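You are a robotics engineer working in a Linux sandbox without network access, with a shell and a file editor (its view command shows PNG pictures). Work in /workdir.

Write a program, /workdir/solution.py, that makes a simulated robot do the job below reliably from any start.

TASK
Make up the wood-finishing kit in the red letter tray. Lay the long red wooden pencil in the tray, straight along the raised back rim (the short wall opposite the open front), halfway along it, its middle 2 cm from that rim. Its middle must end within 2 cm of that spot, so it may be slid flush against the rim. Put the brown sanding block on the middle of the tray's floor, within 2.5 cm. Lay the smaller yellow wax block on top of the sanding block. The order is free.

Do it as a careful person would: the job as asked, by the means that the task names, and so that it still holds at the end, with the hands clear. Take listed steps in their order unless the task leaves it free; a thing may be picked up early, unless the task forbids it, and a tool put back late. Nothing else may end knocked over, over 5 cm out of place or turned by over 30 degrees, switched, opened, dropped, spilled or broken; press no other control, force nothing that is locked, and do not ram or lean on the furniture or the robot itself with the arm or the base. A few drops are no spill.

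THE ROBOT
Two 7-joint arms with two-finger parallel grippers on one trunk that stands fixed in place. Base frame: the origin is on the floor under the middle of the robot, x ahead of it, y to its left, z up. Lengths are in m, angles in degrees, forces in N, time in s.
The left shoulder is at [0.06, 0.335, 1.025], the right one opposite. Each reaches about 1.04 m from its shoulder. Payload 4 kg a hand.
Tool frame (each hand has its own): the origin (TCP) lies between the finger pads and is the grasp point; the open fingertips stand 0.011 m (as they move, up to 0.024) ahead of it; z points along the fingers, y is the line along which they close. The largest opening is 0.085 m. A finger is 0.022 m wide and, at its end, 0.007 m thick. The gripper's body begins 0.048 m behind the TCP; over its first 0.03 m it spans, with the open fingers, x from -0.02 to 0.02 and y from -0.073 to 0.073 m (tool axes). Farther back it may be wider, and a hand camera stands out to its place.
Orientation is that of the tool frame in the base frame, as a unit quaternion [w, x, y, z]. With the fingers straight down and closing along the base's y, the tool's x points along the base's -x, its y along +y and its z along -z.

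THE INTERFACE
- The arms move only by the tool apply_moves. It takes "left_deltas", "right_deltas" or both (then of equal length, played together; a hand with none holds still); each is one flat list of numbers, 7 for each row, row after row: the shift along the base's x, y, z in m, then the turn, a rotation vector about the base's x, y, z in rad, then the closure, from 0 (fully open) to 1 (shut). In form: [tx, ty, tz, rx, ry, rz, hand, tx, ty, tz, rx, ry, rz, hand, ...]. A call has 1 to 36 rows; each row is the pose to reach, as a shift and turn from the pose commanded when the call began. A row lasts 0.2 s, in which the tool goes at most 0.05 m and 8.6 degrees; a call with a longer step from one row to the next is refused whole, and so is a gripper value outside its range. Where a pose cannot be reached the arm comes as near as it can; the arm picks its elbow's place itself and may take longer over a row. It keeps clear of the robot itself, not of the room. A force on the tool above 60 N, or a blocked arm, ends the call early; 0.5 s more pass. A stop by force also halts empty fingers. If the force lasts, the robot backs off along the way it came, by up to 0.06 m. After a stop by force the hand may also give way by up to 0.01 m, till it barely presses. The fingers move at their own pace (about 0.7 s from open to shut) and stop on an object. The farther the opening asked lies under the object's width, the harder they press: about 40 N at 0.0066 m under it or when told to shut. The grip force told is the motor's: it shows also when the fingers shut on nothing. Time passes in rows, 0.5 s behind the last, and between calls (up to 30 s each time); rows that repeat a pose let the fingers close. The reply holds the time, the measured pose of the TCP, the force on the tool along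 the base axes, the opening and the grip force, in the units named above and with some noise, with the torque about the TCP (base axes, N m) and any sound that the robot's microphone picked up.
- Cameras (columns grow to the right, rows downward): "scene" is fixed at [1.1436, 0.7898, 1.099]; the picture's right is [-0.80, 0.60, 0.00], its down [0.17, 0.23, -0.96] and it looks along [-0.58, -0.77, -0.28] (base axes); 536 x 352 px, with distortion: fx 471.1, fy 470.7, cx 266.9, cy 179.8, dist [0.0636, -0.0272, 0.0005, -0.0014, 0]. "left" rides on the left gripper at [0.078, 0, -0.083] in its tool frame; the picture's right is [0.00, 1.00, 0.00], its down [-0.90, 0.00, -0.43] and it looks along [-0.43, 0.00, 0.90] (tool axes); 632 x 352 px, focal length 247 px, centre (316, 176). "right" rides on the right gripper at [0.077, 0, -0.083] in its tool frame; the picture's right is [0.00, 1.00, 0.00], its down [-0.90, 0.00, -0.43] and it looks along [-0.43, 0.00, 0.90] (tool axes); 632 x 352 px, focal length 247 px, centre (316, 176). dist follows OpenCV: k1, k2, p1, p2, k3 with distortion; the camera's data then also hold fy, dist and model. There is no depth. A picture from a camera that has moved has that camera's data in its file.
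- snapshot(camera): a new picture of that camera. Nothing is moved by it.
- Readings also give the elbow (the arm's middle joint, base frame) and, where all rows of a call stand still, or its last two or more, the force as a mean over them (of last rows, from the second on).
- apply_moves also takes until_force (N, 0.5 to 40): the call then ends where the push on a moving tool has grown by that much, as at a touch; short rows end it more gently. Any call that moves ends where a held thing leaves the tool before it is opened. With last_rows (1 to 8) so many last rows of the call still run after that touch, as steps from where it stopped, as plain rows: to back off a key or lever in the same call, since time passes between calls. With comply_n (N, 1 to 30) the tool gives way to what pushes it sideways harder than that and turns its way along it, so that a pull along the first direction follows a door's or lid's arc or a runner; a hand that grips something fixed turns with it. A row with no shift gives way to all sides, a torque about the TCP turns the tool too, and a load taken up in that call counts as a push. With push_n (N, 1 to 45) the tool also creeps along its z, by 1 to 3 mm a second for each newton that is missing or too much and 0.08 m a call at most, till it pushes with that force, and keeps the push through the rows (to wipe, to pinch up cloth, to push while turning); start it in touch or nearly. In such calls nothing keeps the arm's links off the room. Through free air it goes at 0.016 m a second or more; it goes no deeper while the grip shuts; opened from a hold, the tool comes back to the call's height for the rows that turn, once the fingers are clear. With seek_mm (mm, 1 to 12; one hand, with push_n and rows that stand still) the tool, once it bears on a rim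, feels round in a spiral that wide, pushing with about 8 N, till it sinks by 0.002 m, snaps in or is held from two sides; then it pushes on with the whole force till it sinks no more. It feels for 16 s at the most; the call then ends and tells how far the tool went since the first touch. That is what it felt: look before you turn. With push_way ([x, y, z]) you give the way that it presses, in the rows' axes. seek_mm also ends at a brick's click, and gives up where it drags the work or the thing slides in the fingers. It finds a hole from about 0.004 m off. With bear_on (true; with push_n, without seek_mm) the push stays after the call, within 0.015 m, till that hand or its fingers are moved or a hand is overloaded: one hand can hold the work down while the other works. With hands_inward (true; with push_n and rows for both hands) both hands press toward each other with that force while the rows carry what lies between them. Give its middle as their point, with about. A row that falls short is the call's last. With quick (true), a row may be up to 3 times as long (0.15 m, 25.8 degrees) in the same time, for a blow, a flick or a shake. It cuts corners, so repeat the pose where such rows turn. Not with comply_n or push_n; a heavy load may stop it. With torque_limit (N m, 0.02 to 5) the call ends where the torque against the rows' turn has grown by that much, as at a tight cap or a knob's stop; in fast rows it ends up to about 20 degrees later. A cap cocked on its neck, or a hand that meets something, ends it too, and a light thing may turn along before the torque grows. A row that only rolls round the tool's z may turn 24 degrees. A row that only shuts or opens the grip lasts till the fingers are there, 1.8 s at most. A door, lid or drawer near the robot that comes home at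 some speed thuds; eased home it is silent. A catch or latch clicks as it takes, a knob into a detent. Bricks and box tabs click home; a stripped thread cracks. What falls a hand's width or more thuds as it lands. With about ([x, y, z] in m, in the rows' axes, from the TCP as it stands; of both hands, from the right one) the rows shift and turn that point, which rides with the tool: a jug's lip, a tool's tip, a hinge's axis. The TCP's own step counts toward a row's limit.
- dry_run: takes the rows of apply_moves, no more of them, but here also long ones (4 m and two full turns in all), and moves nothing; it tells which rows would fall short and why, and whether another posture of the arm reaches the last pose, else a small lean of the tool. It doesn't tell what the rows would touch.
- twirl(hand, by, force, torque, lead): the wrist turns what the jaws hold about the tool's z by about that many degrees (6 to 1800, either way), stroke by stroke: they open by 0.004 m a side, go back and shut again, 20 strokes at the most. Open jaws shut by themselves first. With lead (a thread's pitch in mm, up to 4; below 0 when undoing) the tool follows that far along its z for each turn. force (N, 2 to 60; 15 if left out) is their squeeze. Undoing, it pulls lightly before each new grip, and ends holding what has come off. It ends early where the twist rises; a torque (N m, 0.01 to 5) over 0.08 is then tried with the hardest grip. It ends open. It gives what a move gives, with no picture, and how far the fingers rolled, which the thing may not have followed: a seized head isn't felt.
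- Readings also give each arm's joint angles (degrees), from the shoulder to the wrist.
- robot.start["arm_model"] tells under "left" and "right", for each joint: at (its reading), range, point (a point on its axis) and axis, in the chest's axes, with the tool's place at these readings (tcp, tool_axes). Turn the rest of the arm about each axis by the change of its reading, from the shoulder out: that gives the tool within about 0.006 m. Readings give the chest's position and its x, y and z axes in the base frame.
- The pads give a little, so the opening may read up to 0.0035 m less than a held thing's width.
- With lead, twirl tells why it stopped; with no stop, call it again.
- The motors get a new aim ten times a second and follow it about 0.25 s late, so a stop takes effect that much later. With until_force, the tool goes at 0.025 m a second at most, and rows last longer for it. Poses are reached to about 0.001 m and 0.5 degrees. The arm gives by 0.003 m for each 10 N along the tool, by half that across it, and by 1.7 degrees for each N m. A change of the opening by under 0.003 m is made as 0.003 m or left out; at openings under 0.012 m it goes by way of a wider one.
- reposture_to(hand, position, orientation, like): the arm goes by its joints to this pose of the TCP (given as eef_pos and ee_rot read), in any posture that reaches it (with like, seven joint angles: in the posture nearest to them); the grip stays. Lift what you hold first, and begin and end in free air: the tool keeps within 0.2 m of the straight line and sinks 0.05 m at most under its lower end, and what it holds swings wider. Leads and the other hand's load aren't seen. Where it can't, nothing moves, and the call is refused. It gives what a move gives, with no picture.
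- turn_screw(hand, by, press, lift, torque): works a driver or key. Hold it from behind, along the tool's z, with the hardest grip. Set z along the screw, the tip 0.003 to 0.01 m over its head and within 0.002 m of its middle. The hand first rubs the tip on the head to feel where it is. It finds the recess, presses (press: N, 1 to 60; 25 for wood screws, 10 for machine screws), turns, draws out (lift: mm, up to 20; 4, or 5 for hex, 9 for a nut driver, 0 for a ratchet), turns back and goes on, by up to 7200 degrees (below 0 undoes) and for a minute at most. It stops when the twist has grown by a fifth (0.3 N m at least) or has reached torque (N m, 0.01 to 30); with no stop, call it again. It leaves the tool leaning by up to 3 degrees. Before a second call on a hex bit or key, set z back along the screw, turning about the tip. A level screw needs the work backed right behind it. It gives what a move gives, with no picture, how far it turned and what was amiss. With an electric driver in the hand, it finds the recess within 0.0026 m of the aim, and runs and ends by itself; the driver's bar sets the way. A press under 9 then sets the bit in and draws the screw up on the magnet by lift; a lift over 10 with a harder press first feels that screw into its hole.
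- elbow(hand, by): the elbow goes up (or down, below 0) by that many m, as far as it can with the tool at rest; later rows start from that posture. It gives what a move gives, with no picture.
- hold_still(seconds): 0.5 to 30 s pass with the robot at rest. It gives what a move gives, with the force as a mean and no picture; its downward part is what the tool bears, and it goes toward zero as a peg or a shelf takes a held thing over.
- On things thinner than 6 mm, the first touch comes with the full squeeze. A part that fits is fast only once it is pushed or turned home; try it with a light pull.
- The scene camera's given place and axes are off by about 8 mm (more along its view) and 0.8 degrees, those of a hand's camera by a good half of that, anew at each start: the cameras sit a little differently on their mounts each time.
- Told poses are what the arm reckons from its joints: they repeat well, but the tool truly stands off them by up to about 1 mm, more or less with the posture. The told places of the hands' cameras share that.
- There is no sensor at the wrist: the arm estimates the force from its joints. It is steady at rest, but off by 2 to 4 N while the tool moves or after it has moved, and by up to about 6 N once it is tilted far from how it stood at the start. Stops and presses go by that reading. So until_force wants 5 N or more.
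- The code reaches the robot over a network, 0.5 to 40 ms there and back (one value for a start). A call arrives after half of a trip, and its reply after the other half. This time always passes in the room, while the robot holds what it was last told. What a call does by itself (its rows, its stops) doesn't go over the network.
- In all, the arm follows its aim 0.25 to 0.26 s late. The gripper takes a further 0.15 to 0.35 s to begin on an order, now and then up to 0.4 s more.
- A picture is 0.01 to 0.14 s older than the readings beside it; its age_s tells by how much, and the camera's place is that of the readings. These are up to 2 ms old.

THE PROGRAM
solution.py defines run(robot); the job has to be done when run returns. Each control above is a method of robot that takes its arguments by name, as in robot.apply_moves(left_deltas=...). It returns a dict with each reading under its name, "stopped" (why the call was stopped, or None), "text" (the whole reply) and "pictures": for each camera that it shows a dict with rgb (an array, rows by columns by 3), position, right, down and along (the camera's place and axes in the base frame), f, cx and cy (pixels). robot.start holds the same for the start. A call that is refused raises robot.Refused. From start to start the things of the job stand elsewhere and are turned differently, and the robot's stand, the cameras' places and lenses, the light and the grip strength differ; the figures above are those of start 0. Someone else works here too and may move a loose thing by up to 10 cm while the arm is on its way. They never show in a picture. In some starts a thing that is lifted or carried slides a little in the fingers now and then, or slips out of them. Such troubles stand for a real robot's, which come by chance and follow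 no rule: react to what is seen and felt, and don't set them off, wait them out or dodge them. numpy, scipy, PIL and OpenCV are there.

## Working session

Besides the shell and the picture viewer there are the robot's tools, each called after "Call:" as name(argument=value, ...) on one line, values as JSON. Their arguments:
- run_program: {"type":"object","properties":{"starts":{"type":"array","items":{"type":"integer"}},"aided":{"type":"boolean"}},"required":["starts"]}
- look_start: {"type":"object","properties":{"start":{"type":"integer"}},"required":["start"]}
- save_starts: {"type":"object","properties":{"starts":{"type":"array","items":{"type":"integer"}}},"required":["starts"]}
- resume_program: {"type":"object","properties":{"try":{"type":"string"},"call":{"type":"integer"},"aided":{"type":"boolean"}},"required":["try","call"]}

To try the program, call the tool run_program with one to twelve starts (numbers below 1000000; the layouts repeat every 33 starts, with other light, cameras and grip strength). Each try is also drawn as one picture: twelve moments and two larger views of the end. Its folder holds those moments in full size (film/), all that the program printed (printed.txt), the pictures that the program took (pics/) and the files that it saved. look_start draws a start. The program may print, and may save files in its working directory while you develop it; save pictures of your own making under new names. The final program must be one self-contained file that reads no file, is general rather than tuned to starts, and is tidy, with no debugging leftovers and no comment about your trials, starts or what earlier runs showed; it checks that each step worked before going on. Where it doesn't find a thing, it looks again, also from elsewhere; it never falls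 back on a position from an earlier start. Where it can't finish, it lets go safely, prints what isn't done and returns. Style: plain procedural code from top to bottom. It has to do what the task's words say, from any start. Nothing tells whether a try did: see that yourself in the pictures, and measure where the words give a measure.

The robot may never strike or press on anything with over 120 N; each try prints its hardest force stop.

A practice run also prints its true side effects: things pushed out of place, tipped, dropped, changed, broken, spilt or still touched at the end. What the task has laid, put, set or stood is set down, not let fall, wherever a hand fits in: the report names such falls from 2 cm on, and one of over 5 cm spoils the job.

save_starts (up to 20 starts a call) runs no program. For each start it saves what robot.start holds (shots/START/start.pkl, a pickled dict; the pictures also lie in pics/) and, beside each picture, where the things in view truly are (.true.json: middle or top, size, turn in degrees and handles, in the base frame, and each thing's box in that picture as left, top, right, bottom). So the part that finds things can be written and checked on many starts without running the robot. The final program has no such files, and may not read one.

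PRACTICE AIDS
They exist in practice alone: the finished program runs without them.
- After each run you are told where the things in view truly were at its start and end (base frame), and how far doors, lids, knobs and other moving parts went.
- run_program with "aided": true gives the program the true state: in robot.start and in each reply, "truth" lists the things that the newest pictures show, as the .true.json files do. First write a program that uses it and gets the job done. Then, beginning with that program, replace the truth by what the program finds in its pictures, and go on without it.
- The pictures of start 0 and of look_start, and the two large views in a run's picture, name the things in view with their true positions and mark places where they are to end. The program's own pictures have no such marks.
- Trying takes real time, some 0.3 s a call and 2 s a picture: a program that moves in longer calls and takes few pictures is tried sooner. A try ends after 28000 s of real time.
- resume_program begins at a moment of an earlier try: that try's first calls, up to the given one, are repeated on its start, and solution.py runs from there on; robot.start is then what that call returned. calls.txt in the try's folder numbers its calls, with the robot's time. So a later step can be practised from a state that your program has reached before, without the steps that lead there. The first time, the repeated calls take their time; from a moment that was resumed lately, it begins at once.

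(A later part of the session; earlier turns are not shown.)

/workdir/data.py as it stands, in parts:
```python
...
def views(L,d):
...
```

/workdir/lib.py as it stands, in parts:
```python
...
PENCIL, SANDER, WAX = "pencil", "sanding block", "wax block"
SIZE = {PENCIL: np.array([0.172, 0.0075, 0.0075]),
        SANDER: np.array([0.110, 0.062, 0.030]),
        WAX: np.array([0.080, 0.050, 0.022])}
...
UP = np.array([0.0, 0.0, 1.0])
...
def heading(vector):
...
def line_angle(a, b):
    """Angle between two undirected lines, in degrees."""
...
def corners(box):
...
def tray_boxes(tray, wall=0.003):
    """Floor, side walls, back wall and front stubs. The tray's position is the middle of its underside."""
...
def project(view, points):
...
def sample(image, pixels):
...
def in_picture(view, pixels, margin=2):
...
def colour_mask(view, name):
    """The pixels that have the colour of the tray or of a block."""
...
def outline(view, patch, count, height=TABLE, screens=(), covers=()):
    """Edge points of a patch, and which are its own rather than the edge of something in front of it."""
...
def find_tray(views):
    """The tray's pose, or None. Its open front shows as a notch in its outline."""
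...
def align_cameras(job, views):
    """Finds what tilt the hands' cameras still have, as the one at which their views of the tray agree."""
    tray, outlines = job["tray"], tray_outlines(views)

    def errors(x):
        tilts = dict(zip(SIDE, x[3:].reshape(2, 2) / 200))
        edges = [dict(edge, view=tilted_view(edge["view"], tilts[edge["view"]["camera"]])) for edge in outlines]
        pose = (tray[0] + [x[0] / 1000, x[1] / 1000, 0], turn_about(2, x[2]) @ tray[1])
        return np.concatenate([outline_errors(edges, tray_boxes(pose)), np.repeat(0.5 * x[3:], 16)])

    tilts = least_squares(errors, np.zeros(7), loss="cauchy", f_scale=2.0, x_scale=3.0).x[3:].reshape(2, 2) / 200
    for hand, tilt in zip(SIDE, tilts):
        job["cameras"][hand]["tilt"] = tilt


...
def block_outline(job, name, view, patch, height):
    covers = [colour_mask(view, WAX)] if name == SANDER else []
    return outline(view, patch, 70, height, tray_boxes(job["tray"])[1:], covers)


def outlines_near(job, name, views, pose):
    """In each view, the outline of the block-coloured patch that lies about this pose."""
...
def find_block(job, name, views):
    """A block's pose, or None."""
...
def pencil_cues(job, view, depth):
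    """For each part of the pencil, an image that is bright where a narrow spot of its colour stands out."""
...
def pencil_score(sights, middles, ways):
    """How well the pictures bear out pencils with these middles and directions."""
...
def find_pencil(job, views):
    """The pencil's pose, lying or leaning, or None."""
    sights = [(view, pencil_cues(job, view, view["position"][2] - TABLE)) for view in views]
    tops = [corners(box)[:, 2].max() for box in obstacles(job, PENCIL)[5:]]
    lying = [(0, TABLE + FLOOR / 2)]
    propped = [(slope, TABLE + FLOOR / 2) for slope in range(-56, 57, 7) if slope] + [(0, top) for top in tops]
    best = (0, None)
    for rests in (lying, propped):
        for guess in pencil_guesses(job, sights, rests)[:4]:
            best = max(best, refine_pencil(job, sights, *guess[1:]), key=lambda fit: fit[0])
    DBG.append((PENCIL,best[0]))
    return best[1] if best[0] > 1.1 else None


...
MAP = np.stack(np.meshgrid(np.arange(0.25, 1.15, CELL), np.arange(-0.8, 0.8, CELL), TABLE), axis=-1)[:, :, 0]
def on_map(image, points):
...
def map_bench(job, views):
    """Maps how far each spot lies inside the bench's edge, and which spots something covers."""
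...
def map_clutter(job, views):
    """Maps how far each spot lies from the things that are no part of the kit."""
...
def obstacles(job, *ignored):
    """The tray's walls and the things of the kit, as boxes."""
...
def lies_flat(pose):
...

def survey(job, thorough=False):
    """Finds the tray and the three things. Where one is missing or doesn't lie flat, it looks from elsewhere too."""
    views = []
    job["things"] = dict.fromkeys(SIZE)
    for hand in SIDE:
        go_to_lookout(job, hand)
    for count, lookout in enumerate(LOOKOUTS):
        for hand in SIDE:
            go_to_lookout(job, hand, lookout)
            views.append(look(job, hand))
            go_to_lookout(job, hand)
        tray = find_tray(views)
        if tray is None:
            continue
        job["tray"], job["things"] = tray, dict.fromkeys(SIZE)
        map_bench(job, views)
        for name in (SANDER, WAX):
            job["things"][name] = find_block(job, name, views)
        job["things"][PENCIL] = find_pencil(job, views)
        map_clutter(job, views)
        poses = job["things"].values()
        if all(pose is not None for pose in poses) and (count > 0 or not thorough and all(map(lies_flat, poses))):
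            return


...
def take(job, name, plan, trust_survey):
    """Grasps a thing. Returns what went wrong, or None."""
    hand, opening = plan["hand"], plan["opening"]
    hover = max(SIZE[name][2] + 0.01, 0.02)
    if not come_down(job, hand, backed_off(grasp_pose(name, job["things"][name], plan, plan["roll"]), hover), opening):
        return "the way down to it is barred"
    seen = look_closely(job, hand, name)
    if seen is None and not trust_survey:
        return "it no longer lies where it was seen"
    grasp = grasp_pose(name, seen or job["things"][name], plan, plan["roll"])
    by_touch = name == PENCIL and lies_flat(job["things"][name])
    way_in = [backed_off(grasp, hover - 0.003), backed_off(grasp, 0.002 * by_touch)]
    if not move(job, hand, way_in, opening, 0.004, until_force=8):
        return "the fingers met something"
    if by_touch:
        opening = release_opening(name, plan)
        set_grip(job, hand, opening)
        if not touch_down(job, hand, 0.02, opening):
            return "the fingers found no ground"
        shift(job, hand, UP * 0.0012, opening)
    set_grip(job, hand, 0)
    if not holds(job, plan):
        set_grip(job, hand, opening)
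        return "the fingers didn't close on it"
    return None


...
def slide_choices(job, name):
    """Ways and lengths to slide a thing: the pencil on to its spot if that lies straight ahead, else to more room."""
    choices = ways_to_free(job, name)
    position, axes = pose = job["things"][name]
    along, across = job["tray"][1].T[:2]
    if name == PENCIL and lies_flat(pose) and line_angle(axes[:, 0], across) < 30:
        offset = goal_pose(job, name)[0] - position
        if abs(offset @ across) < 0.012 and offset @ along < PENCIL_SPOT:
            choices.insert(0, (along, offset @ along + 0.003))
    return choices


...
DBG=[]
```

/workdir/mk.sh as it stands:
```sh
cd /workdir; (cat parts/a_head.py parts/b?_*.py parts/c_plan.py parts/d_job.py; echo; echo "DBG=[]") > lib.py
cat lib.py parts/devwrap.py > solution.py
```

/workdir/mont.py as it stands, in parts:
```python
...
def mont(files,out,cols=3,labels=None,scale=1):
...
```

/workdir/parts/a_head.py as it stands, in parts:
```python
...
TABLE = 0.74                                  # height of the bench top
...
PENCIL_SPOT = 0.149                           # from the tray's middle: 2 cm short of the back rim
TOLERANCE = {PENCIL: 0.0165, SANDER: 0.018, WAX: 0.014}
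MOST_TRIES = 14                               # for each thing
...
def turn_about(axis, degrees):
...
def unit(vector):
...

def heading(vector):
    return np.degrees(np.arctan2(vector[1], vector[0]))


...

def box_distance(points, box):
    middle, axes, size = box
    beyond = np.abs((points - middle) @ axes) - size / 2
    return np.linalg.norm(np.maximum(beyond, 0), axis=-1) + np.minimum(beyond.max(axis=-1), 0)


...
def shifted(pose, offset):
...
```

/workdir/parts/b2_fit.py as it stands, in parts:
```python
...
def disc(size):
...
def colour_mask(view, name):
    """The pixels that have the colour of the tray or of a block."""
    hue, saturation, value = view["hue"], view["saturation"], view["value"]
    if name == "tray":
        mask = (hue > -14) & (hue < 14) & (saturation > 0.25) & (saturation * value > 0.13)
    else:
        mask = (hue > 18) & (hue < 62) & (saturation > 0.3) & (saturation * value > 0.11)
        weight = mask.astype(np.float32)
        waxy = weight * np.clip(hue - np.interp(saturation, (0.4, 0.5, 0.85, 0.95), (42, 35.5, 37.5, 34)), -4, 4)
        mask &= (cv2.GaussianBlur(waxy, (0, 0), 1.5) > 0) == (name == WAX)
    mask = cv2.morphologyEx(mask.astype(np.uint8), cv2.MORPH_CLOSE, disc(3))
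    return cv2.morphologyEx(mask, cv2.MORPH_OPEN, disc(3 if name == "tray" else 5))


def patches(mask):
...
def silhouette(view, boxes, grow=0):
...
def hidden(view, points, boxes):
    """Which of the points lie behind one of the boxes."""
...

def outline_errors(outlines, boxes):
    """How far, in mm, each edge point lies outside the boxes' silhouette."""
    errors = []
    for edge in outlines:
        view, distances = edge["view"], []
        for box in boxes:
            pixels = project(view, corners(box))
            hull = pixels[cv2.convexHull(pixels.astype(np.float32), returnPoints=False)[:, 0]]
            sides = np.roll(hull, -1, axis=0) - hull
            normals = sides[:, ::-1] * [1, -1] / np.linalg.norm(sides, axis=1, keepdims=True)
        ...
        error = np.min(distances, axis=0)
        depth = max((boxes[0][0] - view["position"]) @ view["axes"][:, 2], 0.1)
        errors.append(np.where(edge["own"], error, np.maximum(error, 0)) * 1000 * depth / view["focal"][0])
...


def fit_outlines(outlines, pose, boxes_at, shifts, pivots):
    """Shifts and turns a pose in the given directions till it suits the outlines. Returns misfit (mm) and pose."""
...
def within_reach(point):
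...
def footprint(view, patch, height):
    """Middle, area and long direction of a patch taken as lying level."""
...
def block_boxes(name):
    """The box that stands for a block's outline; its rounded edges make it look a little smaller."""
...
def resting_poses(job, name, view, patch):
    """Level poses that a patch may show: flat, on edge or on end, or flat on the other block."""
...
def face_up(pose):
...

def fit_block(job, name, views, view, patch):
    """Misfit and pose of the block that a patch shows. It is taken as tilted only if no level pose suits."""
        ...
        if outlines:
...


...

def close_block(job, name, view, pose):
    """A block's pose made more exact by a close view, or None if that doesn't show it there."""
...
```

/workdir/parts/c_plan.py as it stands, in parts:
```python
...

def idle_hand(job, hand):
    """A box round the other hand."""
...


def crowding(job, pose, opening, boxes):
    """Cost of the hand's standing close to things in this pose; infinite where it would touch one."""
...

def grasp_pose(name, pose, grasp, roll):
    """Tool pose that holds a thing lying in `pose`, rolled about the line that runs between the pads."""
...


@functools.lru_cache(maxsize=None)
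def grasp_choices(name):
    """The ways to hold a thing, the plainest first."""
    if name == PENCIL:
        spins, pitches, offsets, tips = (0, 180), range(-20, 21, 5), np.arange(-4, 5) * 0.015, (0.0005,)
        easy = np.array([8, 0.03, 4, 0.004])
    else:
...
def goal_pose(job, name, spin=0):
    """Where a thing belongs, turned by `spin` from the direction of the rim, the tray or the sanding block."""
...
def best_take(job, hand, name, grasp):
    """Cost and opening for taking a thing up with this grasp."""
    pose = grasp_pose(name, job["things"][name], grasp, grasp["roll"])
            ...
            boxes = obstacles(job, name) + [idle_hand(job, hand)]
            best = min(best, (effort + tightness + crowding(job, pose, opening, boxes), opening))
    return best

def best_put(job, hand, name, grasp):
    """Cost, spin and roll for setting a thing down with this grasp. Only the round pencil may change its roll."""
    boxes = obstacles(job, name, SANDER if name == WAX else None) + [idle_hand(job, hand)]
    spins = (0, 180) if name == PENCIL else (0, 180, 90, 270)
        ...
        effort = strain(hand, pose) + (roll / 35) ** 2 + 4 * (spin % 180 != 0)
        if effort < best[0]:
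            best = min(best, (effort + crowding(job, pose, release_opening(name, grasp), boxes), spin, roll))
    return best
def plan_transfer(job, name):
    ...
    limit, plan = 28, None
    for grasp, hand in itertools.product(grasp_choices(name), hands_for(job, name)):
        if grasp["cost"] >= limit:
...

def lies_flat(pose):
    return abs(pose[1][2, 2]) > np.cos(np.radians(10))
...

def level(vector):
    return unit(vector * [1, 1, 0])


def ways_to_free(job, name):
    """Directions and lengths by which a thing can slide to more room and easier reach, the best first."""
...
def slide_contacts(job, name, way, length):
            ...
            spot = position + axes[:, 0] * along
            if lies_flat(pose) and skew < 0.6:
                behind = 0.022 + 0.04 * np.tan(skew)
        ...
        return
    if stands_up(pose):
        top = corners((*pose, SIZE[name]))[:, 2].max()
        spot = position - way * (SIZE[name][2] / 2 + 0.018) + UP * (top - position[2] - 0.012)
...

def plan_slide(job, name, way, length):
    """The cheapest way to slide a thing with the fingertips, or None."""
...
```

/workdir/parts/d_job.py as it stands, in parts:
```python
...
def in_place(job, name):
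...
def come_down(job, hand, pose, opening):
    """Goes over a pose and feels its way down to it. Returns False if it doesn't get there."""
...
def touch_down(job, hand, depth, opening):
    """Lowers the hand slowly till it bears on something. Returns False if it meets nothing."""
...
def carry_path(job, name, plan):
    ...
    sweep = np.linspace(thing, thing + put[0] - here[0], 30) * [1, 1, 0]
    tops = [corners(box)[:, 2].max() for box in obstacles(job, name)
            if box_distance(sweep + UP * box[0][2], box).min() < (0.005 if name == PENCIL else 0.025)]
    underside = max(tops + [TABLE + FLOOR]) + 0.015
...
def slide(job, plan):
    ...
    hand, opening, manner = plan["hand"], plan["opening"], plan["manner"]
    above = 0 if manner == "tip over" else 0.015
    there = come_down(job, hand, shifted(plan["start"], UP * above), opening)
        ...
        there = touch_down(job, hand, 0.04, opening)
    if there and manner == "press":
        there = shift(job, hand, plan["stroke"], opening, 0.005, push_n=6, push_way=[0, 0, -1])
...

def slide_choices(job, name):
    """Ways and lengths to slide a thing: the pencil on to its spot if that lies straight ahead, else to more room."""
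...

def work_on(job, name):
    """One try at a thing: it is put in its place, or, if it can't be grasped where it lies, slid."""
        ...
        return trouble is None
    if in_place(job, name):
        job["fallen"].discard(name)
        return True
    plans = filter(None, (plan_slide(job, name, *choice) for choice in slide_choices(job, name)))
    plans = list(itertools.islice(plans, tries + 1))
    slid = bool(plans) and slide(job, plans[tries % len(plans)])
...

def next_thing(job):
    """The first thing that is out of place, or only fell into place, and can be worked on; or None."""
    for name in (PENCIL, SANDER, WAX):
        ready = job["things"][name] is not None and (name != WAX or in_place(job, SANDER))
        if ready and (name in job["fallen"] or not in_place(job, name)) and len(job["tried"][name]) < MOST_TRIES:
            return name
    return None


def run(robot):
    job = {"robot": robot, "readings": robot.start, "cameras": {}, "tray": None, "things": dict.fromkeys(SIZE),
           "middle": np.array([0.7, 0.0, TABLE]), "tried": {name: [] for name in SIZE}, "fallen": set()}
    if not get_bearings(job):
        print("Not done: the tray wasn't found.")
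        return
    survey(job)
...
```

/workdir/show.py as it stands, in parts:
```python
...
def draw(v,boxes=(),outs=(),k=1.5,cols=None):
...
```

View /workdir/v/m.png

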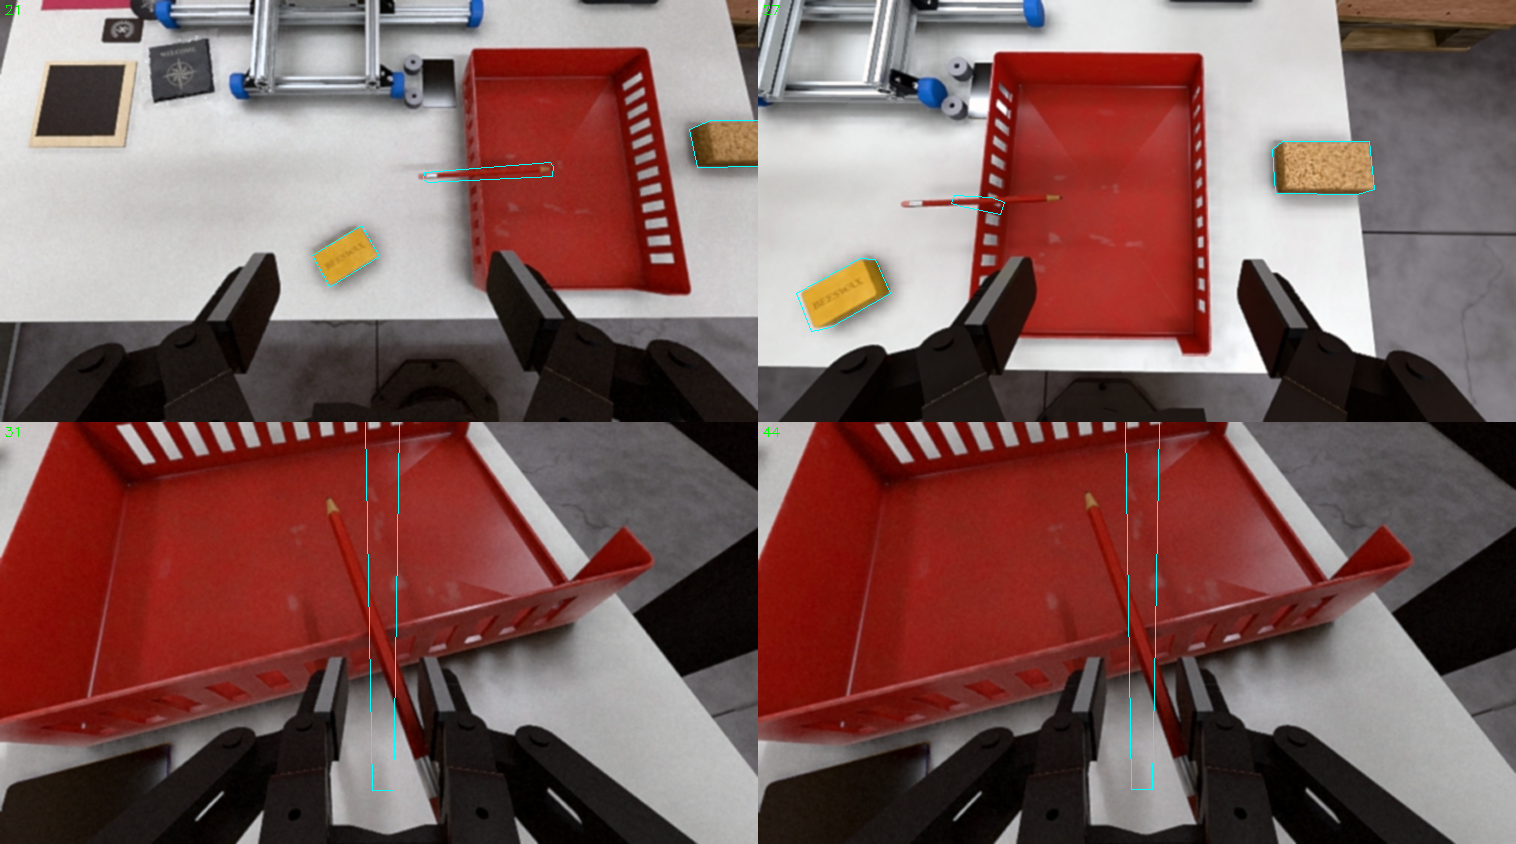

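```bash
cd /workdir && cat > ed.py <<'E'
def sub(p,*pairs):
    p='/workdir/parts/'+p; s=open(p).read()
    for a,b in zip(pairs[::2],pairs[1::2]):
        if isinstance(a,tuple):
            i=s.index(a[0]); j=s.index(a[1],i) if a[1] else len(s); s=s[:i]+b+s[j:]
        else:
            assert s.count(a)==1,(s.count(a),a); s=s.replace(a,b)
    open(p,'w').write(s)
E
python3 - <<'E'
from ed import sub
sub('d_job.py',
('        tray = find_tray(views)\n        if tray is None:\n            continue','        poses = job["things"].values()'),'        locate(job, views)\n',
'def survey(job','''def locate(job, views):
    """Finds the tray and the three things in these views; a thing that isn't seen becomes None."""
    tray, job["things"] = find_tray(views), dict.fromkeys(SIZE)
    if tray is None:
        return
    job["tray"] = tray
    map_bench(job, views)
    for name in (SANDER, WAX):
        job["things"][name] = find_block(job, name, views)
    job["things"][PENCIL] = find_pencil(job, views)
    map_clutter(job, views)


def survey(job''',
'''    job["things"] = dict.fromkeys(SIZE)
    for hand''','''    for hand''',
'''    by_touch = name == PENCIL and lies_flat(job["things"][name])''','''    by_touch = name == PENCIL and on_ground(job["things"][name])''',
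'''    if name == PENCIL and lies_flat(pose) and line''','''    if name == PENCIL and on_ground(pose) and line''')
sub('b3_pencil.py','''    tops = [corners(box)[:, 2].max() for box in obstacles(job, PENCIL)[5:]]''','''    tops = {round(corners(box)[:, 2].max(), 3) for box in obstacles(job, PENCIL)}''')
sub('b2_fit.py','''    return outline(view, patch, 70, height, tray_boxes(job["tray"])[1:], covers)''','''    screens = tray_boxes(job["tray"])[1:]
    if name == WAX and job["things"][SANDER] is not None and height < job["things"][SANDER][0][2]:
        screens.append((*job["things"][SANDER], SIZE[SANDER]))
    return outline(view, patch, 70, height, screens, covers)''')
E
cat > rtest.py <<'E'
import lib as L, time, sys, pickle
from lib import *
from data import *
from multiprocessing import Pool
def one(arg):
    d,*sel=arg.split(':'); out=[]; n_s=0; M=[]
    E=views(L,d); log=pickle.load(open(d+'/log.pkl','rb'))
    for i,e in enumerate(log):
        for n in e.get('notes',[]):
            if n[0]!='survey' or (sel and str(i) not in sel): continue
            ES=[x for x in E if n[1]<=x['i']<=i]
            if ES[-1]['T']['tray']['top'][2]>0.746: continue
            for k in sorted({2,min(len(ES),4)}):
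                V=[x['view'] for x in ES[:k]]; T=ES[-1]['T']; job={'tray':None,'things':dict(n[4])}; DBG.clear(); locate(job,V); n_s+=1
                m={x[0]:x[1] for x in DBG}; s=''
                for nm,p in dict(job['things'],tray=job['tray']).items():
                    t=T[nm]; c=np.array(t.get('centre',t.get('top')))-[0,0,0.004*(nm=='tray')]; yaw=t['yaw']+90*(nm=='tray')
                    tl=t.get('tilt',0); ts=f"(true z{(c[2]-.74)*1000:.0f} t{tl})"
                    if p is None: s+=f' !{nm[0]} NONE m{m.get(nm,0):.1f}'+ts; continue
                    da=abs((heading(p[1][:,0])-yaw+90)%180-90); M.append((nm,m[nm],np.linalg.norm(p[0]-c)*1000))
                    dt=0 if nm in(PENCIL,'tray') else abs(line_angle(p[1][:,2],UP)-min(tl,180-tl))
                    if np.linalg.norm(p[0]-c)>0.006 or da>4 or dt>6 or sel: s+=f" !{nm[0]} err{np.round((p[0]-c)*1000).astype(int)} a{da:.0f} t{line_angle(p[1][:,2],UP):.0f} m{m.get(nm,0):.1f}"+ts
                if s: out.append(f"{d}:{i} v{[x['i'] for x in ES[:k]]}"+s)
    return out,n_s,M
if __name__=='__main__':
    N=0; MM=[]
    for out,n,M in Pool(2).imap(one,sys.argv[1:]):
        N+=n; MM+=M
        for o in out: print(o,flush=True)
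    print(N,'locates')
    for nm in (*SIZE,'tray'):
        a=np.array([x[1:] for x in MM if x[0]==nm]); print(nm,'misfit',np.round(np.percentile(a[:,0],[0,5,50,95,100]),1),'err',np.round(np.percentile(a[:,1],[50,95]),1))
E
sh mk.sh; export OMP_NUM_THREADS=1; time python3 rtest.py runs/009_*
```

```text
runs/009_start36:14 v[7, 8] !s err[ 399 -104   16] a89 t90 m0.8(true z15 t0)
runs/009_start36:34 v[27, 28] !p err[ 0 -7  4] a0 t27 m2.1(true z39 t154) !s err[ 389 -121    0] a89 t0 m0.5(true z15 t0)
runs/009_start36:34 v[27, 28, 30, 33] !p err[ -2 -11   6] a2 t29 m2.3(true z39 t154)
runs/009_start36:47 v[40, 41] !p err[ 0 -7  5] a0 t28 m2.1(true z39 t154)
runs/009_start36:66 v[65, 66] !s err[ 389 -121    0] a89 t0 m0.3(true z15 t0)
runs/009_start36:122 v[121, 122] !s err[ 283 -370   -4] a1 t0 m0.5(true z19 t0)
runs/009_start36:135 v[128, 129] !s err[ 282 -370   -4] a1 t0 m0.6(true z19 t0)
runs/009_start36:152 v[145, 146] !s err[ 285 -353   12] a1 t90 m1.0(true z19 t0)
runs/009_start36:169 v[162, 163] !s err[ 307 -369   -4] a1 t0 m0.9(true z19 t0) !w err[0 0 9] a2 t27 m2.7(true z15 t180)
runs/009_start36:188 v[181, 182] !s err[ 284 -370   -4] a1 t0 m0.9(true z19 t0) !w NONE m5.0(true z45 t180)
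runs/009_start37:8 v[7, 8] !s err[373 -67  16] a88 t90 m1.6(true z15 t0)
runs/009_start37:69 v[62, 63] !s err[-3 42 40] a0 t90 m1.1(true z15 t0)
runs/009_start38:28 v[21, 22] !p err[-2  8 -1] a18 t48 m2.8(true z68 t129)
runs/009_start38:28 v[21, 22, 24, 27] !p err[-2  8  0] a18 t48 m2.8(true z68 t129)
runs/009_start38:41 v[34, 35] !p err[-2  8 -1] a18 t48 m2.7(true z68 t129)
runs/009_start38:41 v[34, 35, 37, 40] !p err[-2  8  0] a18 t48 m2.8(true z68 t129)
runs/009_start38:170 v[163, 164] !w err[0 0 6] a2 t25 m2.5(true z15 t180)
runs/009_start38:170 v[163, 164, 166, 169] !w err[-1  0  5] a1 t26 m2.1(true z15 t180)
runs/009_start38:190 v[183, 184] !w err[ 1 -4  2] a1 t26 m2.0(true z15 t180)
runs/009_start38:210 v[203, 204] !w err[0 0 6] a2 t25 m2.3(true z15 t180)
runs/009_start38:210 v[203, 204, 206, 209] !w err[-1  0  5] a1 t26 m1.9(true z15 t180)
runs/009_start38:225 v[218, 219] !w err[ 2 -4  1] a1 t27 m2.2(true z15 t180)
runs/009_start38:245 v[238, 239] !w err[ 2 -4  2] a1 t26 m1.8(true z15 t180)
runs/009_start38:275 v[256, 257] !w err[ 2 -4  2] a1 t27 m1.4(true z15 t180)
runs/009_start38:293 v[286, 287, 289, 292] !w err[ 0 -2  6] a2 t22 m1.7(true z15 t180)
runs/009_start38:309 v[302, 303] !w err[ 3 -5  2] a5 t16 m2.4(true z15 t180)
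runs/009_start39:81 v[74, 75] !s err[ 1  1 -3] a0 t13 m1.7(true z19 t0)
runs/009_start40:140 v[133, 134] !w err[ 1 -6  2] a0 t13 m1.7(true z15 t0)
137 locates
pencil misfit [1.7 2.1 2.6 2.8 3.1] err [2.7 5.6]
sanding block misfit [0.3 0.7 1.2 1.9 2.2] err [  1.1 407.5]
wax block misfit [0.3 0.4 1.1 2.1 2.7] err [0.8 5.3]
tray misfit [1.1 1.2 1.6 2.5 2.5] err [1.2 2. ]
real	5m43.958s
user	10m17.997s
sys	0m3.940s
```

```bash
cd /workdir && cat > bshow.py <<'E'
from show import *
ims=[];lab=[]
for a in sys.argv[1:]:
    d,nm,*I=a.split(':'); E=views(L,d); nm={'s':SANDER,'w':WAX}[nm]
    for e in E:
        if str(e['i']) in I:
            v=e['view']; job={'tray':e['P']['tray'],'things':{k:e['P'][k] for k in SIZE}}; p=e['P'][nm]
            o=outlines_near(job,nm,[v],p); c=project(v,p[0]).astype(int); k=3
            im=draw(v,[(*p,SIZE[nm])],o,k=k)
            m=np.zeros(v['rgb'].shape,np.uint8); m[colour_mask(v,SANDER)>0]=(40,80,140); m[colour_mask(v,WAX)>0]=(0,220,255); m=cv2.resize(m,None,fx=k,fy=k,interpolation=0)
            for x in (im,m):
                x=cv2.copyMakeBorder(x,300,300,300,300,0); ims.append(x[300+(c[1]-42)*k:300+(c[1]+42)*k,300+(c[0]-42)*k:300+(c[0]+42)*k]); lab.append(d[-2:]+':'+str(e['i']))
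mont(ims,'v/m.png',6,lab)
E
python3 bshow.py runs/009_start38:w:163:164:166:169 runs/009_start40:w:133:134 runs/009_start39:s:74:75 runs/009_start37:s:62:63 runs/009_start36:s:121:122
```

```text
(no output)
```

View /workdir/v/m.png

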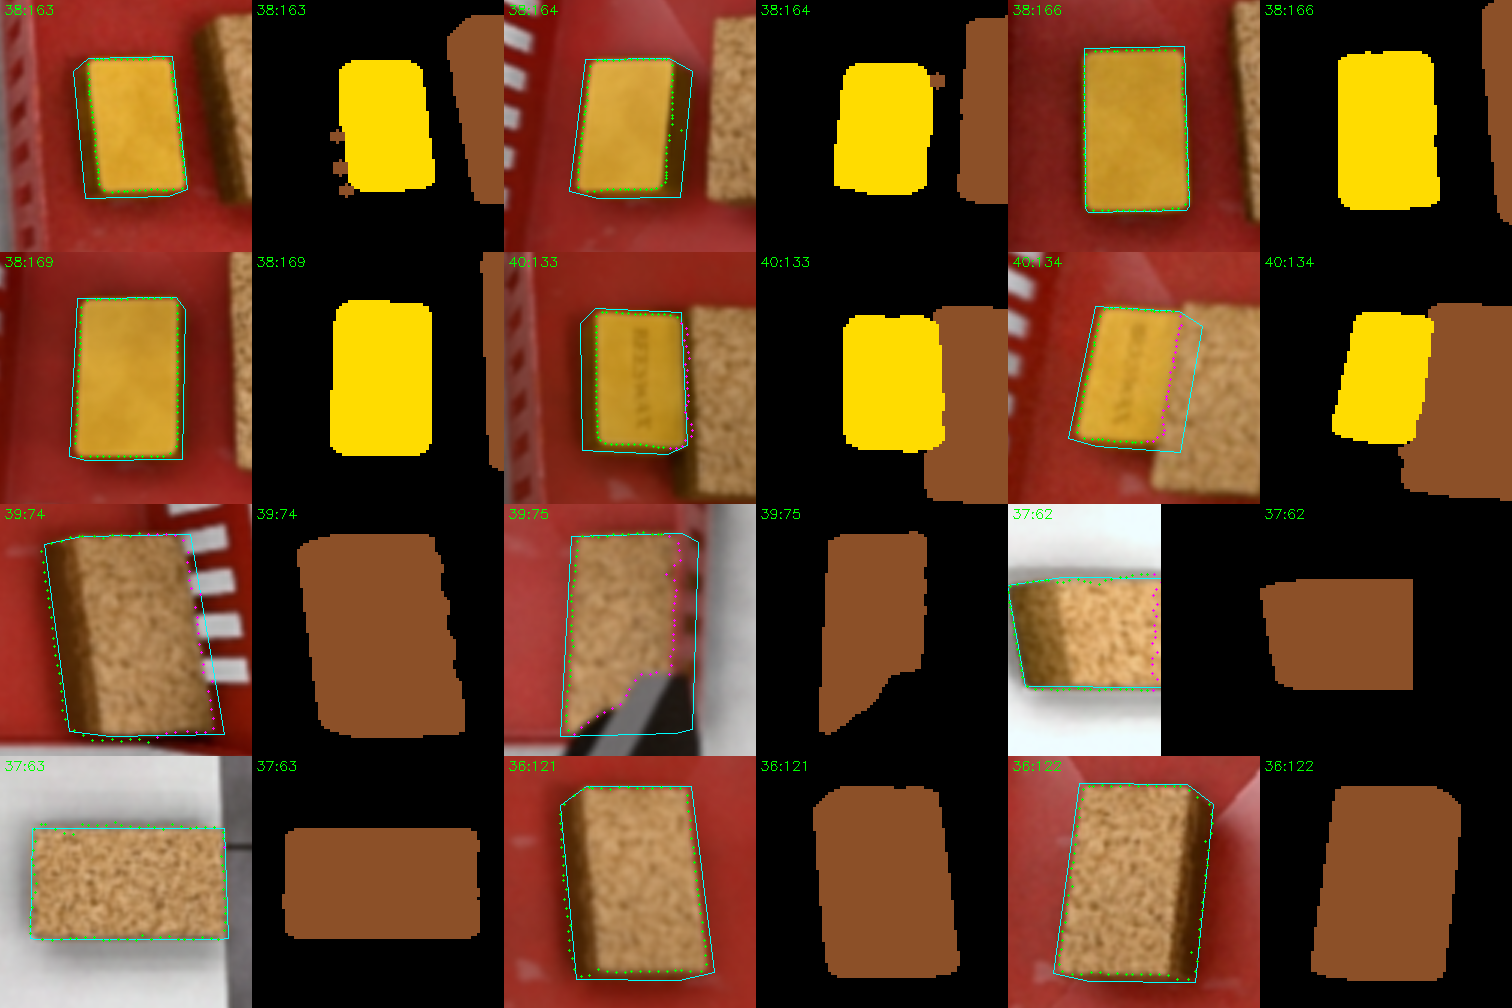

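```bash
cd /workdir && python3 - <<'E'
from ed import sub
sub('a_head.py','''def box_distance(''','''def top_face(box):
    """The face of a box that looks most nearly up, as a thin box."""
    middle, axes, size = box
    upward = np.arange(3) == np.argmax(np.abs(axes[2]))
    return middle + axes @ (upward * np.sign(axes[2]) * size / 2), axes, np.where(upward, 0.0002, size)


def lies_flat(pose):
    return abs(pose[1][2, 2]) > np.cos(np.radians(10))


def stands_up(pose):
    return abs(pose[1][2, 2]) < 0.3


def box_distance(''','''def heading(''','''def level(vector):
    return unit(vector * [1, 1, 0])


def heading(''')
sub('b2_fit.py',
('def outline_errors(','        depth = max('),'''def beyond_box(view, points, box):
    """How far, in pixels, each point lies outside a box's silhouette."""
    pixels = project(view, corners(box))
    hull = pixels[cv2.convexHull(pixels.astype(np.float32), returnPoints=False)[:, 0]]
    sides = np.roll(hull, -1, axis=0) - hull
    normals = sides[:, ::-1] * [1, -1] / np.linalg.norm(sides, axis=1, keepdims=True)
    return (points @ normals.T - np.sum(hull * normals, axis=1)).max(axis=1)


def outline_errors(outlines, boxes):
    """How far, in mm, each edge point lies off the boxes' silhouette. Of a lone box, only the lit top may show."""
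    errors = []
    for edge in outlines:
        view = edge["view"]
        error = np.min([beyond_box(view, edge["points"], box) for box in boxes], axis=0)
        if len(boxes) == 1:
            off_top = beyond_box(view, edge["points"], top_face(boxes[0]))
            error = np.where(edge["own"] & (np.abs(off_top) < np.abs(error)), off_top, error)
''',
('def fit_block(','def close_block'),'''def unseen_share(job, name, views, pose):
    """How much of a block's top, where it ought to be in sight, doesn't have the block's colour."""
    middle, axes, size = top_face((*pose, SIZE[name]))
    points, misses = corners((middle, axes, 0.6 * size)), [0.0]
    for view in views:
        pixels = project(view, points)
        in_sight = in_picture(view, pixels) & (sample(view["fingers"], pixels) == 0)
        in_sight &= ~hidden(view, points, tray_boxes(job["tray"]))
        misses += list(1 - sample(colour_mask(view, SANDER) | colour_mask(view, WAX), pixels)[in_sight])
    return np.mean(misses)


def fit_block(job, name, views, view, patch):
    """Misfit and pose of the block that a patch shows. It is taken as tilted only if no level pose suits."""
    boxes_at, best = block_boxes(name), (np.inf, None)
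    for start in resting_poses(job, name, view, patch):
        outlines = outlines_near(job, name, views, start)
        if outlines:
            misfit, pose = fit_outlines(outlines, start, boxes_at, np.eye(3)[:2], UP[None])
            misfit += 0.3 * stands_up(pose) + 6 * unseen_share(job, name, views, pose)
            best = min(best, (misfit, pose), key=lambda fit: fit[0])
        if best[0] < 0.7:
            return best
    outlines = outlines_near(job, name, views, best[1]) if 0.9 < best[0] < 10 else []
    if len(outlines) > 1:
        middle, _, angle = footprint(view, patch, TABLE + 0.035)
        for axis, degrees in ((0, 30), (0, -30), (1, 30), (1, -30), (0, 60), (0, -60)):
            start = (middle, turn_about(2, angle) @ turn_about(axis, degrees))
            misfit, pose = fit_outlines(outlines, start, boxes_at, np.eye(3), np.eye(3))
            sunk = max(0.0, TABLE - corners((*pose, SIZE[name]))[:, 2].min())
            if np.abs(pose[1][2]).max() < np.cos(np.radians(10)):
                misfit = 1.4 * misfit + 0.3 + 100 * sunk + 6 * unseen_share(job, name, views, pose)
                best = min(best, (misfit, face_up(pose)), key=lambda fit: fit[0])
    return best


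def find_block(job, name, views):
    """A block's pose, or None."""
    found = []
    for view in views:
        for patch in patches(colour_mask(view, name)):
            middle, area, _ = footprint(view, cv2.convexHull(patch)[:, 0], TABLE + SIZE[name][2])
            share = area / SIZE[name][:2].prod()
            if within_reach(middle) and on_map(job["inside edge"], middle) > -0.012 and 0.25 < share < 4:
                found.append((abs(np.log(share / 1.1)), view, patch))
    best = (np.inf, None)
    for _, view, patch in sorted(found, key=lambda item: item[0])[:6]:
        if best[0] > 1.5 or beyond_box(view, patch, (*best[1], SIZE[name])).max() > 4:
            best = min(best, fit_block(job, name, views, view, patch), key=lambda fit: fit[0])
    DBG.append((name,best[0]))
    return best[1] if best[0] < 3.2 else None


''',
'''    """The pixels that have the colour of the tray or of a block."""
''','''    """The pixels that have the colour of the tray or of a block."""
    if name in view:
        return view[name]
''',
'''    return cv2.morphologyEx(mask, cv2.MORPH_OPEN, disc(3 if name == "tray" else 5))''','''    view[name] = cv2.morphologyEx(mask, cv2.MORPH_OPEN, disc(3 if name == "tray" else 5))
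    return view[name]''')
sub('c_plan.py',
('def lies_flat(','def ways_to_free'),'',
'''def grasp_choices(name):
    """The ways to hold a thing, the plainest first."""
    if name == PENCIL:
        spins, pitches, offsets, tips = (0, 180), range(-20, 21, 5), np.arange(-4, 5) * 0.015, (0.0005,)
        easy = np.array([8, 0.03, 4, 0.004])''','''def grasp_choices(name, propped):
    """The ways to hold a thing, the plainest first. The fingertips can reach past a pencil that is propped up."""
    if name == PENCIL:
        spins, pitches, offsets = (0, 180), range(-20, 21, 5), np.arange(-4, 5) * 0.015
        tips, easy = (-0.005 if propped else 0.0005,), np.array([8, 0.03, 4, 0.004])''',
'''grasp_choices(name), hands_for''','''grasp_choices(name, not on_ground(job["things"][name])), hands_for''',
'''def grasp_pose(''','''def on_ground(pencil):
    return lies_flat(pencil) and pencil[0][2] < TABLE + 0.014


def grasp_pose(''',
'''            best = min(best, (effort + tightness + crowding(job, pose, opening, boxes), opening))
    return best''','''            cost = effort + tightness + crowding(job, pose, opening, boxes)
            if cost < best[0] and np.isfinite(crowding(job, shifted(pose, UP * 0.001), grasp["width"] + 0.004, boxes)):
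                best = (cost, opening)
    return best''',
'''    """Cost and opening for taking a thing up with this grasp."""''','''    """Cost and opening for taking a thing up with this grasp; nothing else may come between the fingers."""''',
'''        if effort < best[0]:
            best = min(best, (effort + crowding(job, pose, release''','''        if effort < best[0] and gap_between((*goal_pose(job, name, spin), SIZE[name]), boxes) > 0.003:
            best = min(best, (effort + crowding(job, pose, release''',
'''    boxes = obstacles(job, name, SANDER if name == WAX else None) + [idle_hand(job, hand)]''',
'''    boxes = obstacles(job, *load(job, name), SANDER if name == WAX else None) + [idle_hand(job, hand)]''',
'''def idle_hand(''','''def load(job, name):
    """What moves when a thing is carried: the wax block rides on the sanding block, if it lies there."""
    sander, wax = job["things"][SANDER], job["things"][WAX]
    riding = name == SANDER and wax is not None and np.linalg.norm(wax[0] - sander[0] - UP * 0.026) < 0.02
    return (SANDER, WAX) if riding else (name,)


def gap_between(box, others):
    middle, axes, size = box
    points = middle + (np.array(list(itertools.product(np.linspace(-0.5, 0.5, 7), repeat=3))) * size) @ axes.T
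    return min(box_distance(points, other).min() for other in others)


def idle_hand(''',
'''            if lies_flat(pose) and skew''','''            if on_ground(pose) and skew''',
('''    if stands_up(pose):
        top =''','def plan_slide'),'''    top, _, size = top_face((*pose, SIZE[name]))
    normal = axes[:, np.argmin(size)]
    forward = way - normal * (way @ normal)
    places = [(6, 0.0, length), (8, 0.012, length)]
    if stands_up(pose):
        places.append((0, SIZE[name][2] / 2 + 0.003, 0.045))  # drawn by its leading edge, it lies down
    for (cost, ahead, stroke), line in itertools.product(places, (across, way, *job["tray"][1].T[:2])):
        if cost or line is across:
            yield cost, top + ahead * forward, line, range(-36, 37, 12), stroke, "press"


''')
sub('d_job.py',
('''    above = 0 if manner''','''    if there and manner'''),'''    there = come_down(job, hand, shifted(plan["start"], UP * 0.015), opening) and touch_down(job, hand, 0.04, opening)
''',
'''for box in obstacles(job, name)
''','''for box in obstacles(job, *load(job, name))
''',
('def slide_choices','def work_on'),'''def way_to_spot(job):
    """How the pencil can be swept on to its spot, if it lies short of that: a list of one direction and length."""
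    position, axes = pose = job["things"][PENCIL]
    along, across = job["tray"][1].T[:2]
    offset = goal_pose(job, PENCIL)[0] - position
    skew = line_angle(axes[:, 0], across)
    lined_up = on_ground(pose) and skew < 30 and abs(offset @ across) < 0.012 and offset @ along < PENCIL_SPOT
    return [(along, offset @ along + 0.003)] if lined_up and (offset @ along > 0.007 or skew > 4) else []


''',
('''    if in_place(job, name):
        job["fallen"]''','''    plans = list(itertools'''),'''    choices = way_to_spot(job) if name == PENCIL else []
    if in_place(job, name):
        job["fallen"].discard(name)
    else:
        choices += ways_to_free(job, name)
    plans = filter(None, (plan_slide(job, name, *choice) for choice in choices))
''',
('def next_thing','def run('),'''def next_thing(job):
    """The first thing that is out of place, or only fell into place, and can be worked on; or None."""
    sander, wax = job["things"][SANDER], job["things"][WAX]
    order = [PENCIL, SANDER, WAX] if in_place(job, SANDER) else [PENCIL, SANDER]
    if sander and wax and lies_flat(sander):
        if gap_between((*goal_pose(job, SANDER), SIZE[SANDER]), [(*wax, SIZE[WAX])]) < 0.025:
            order = [PENCIL, WAX, SANDER]  # the wax block is in the sanding block's way
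    for name in order:
        wanting = name in job["fallen"] or not in_place(job, name)
        if wanting and job["things"][name] and len(job["tried"][name]) < MOST_TRIES:
            return name
    return None


''')
sub('a_head.py','PENCIL: 0.0165','PENCIL: 0.017')
E
sh mk.sh; export OMP_NUM_THREADS=1; time python3 rtest.py runs/009_start36 runs/009_start38 runs/009_start39 runs/009_start40
```

```text
runs/009_start36:34 v[27, 28] !p err[ 0 -7  4] a0 t27 m2.1(true z39 t154)
runs/009_start36:34 v[27, 28, 30, 33] !p err[ -2 -11   6] a2 t29 m2.3(true z39 t154)
runs/009_start36:47 v[40, 41] !p err[ 0 -7  5] a0 t28 m2.1(true z39 t154)
runs/009_start36:64 v[57, 58] !s err[ 398 -105   16] a89 t90 m0.8(true z15 t0)
runs/009_start36:92 v[85, 86] !s err[321 -78  16] a87 t90 m0.9(true z15 t0)
runs/009_start36:152 v[145, 146] !s err[ 285 -353   12] a1 t90 m1.0(true z19 t0)
runs/009_start38:28 v[21, 22] !p err[-2  8 -1] a18 t48 m2.8(true z68 t129)
runs/009_start38:28 v[21, 22, 24, 27] !p err[-2  8  0] a18 t48 m2.8(true z68 t129)
runs/009_start38:41 v[34, 35] !p err[-2  8 -1] a18 t48 m2.7(true z68 t129)
runs/009_start38:41 v[34, 35, 37, 40] !p err[-2  8  0] a18 t48 m2.8(true z68 t129)
runs/009_start38:293 v[286, 287] !w err[ 0 -2  5] a2 t16 m0.9(true z15 t180)
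runs/009_start38:293 v[286, 287, 289, 292] !w err[ 0 -1  2] a1 t11 m1.0(true z15 t180)
runs/009_start39:64 v[63, 64] !s err[ 1 -2  3] a2 t12 m2.0(true z15 t0)
runs/009_start40:140 v[133, 134] !w err[-2 -3  5] a2 t15 m1.2(true z15 t0)
runs/009_start40:140 v[133, 134, 136, 139] !w err[-1 -2  2] a1 t11 m1.2(true z15 t0)
84 locates
pencil misfit [1.7 2.1 2.6 2.8 3.1] err [2.2 8.1]
sanding block misfit [0.6 0.7 1.1 1.8 2.6] err [1.2 4.2]
wax block misfit [0.5 0.6 1.  1.4 1.7] err [0.8 3. ]
tray misfit [1.1 1.2 1.5 2.3 2.4] err [1.3 2.1]
real	3m44.252s
user	6m25.335s
sys	0m2.826s
```

```bash
cd /workdir && cat > /tmp/m3.py <<'E'
import sys; sys.path.insert(0,'/workdir')
from show import *
ims=[];lab=[]
for d,I in (('runs/009_start36',(57,58)),('runs/009_start38',(21,22))):
    E=[e for e in views(L,d) if e['i'] in I]; V=[e['view'] for e in E]
    job={}; locate(job,V)
    if '36' in d:
        print(job['things'][SANDER][0],on_map(job['inside edge'],job['things'][SANDER][0]))
        for v in V:
            im=draw(v,[(*job['things'][SANDER],SIZE[SANDER])],outlines_near(job,SANDER,V,job['things'][SANDER]),k=1.2)
            for p in project(v,MAP[np.abs(job['inside edge'])<0.006]): cv2.circle(im,(p*1.2).astype(int),0,(0,255,0))
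            ims.append(im)
    else:
        sights=[(v,pencil_cues(job,v,v['position'][2]-TABLE)) for v in V]; q=E[0]['P'][PENCIL]
        print(pencil_score(sights,q[0],q[1][:,0]), DBG[-1],job['things'][PENCIL])
        for v,c in sights: ims.append(cv2.resize(np.clip(np.stack([c['ferrule'],c['tip'],c['barrel']],-1)*170+v['value'][...,None]*50,0,255).astype(np.uint8),None,fx=1.2,fy=1.2))
mont(ims,'v/m.png',2)
E
python3 /tmp/m3.py
```

```text
[ 0.99194945 -0.42353492  0.771     ] [-0.01853492]
2.018174339243032 ('pencil', np.float64(2.751842482271281)) (array([0.69378591, 0.06007758, 0.80726404]), array([[-0.17621125,  0.96524201,  0.19302192],
       [-0.65078043, -0.26135774,  0.71286532],
       [ 0.73853533,  0.        ,  0.67421478]]))
```

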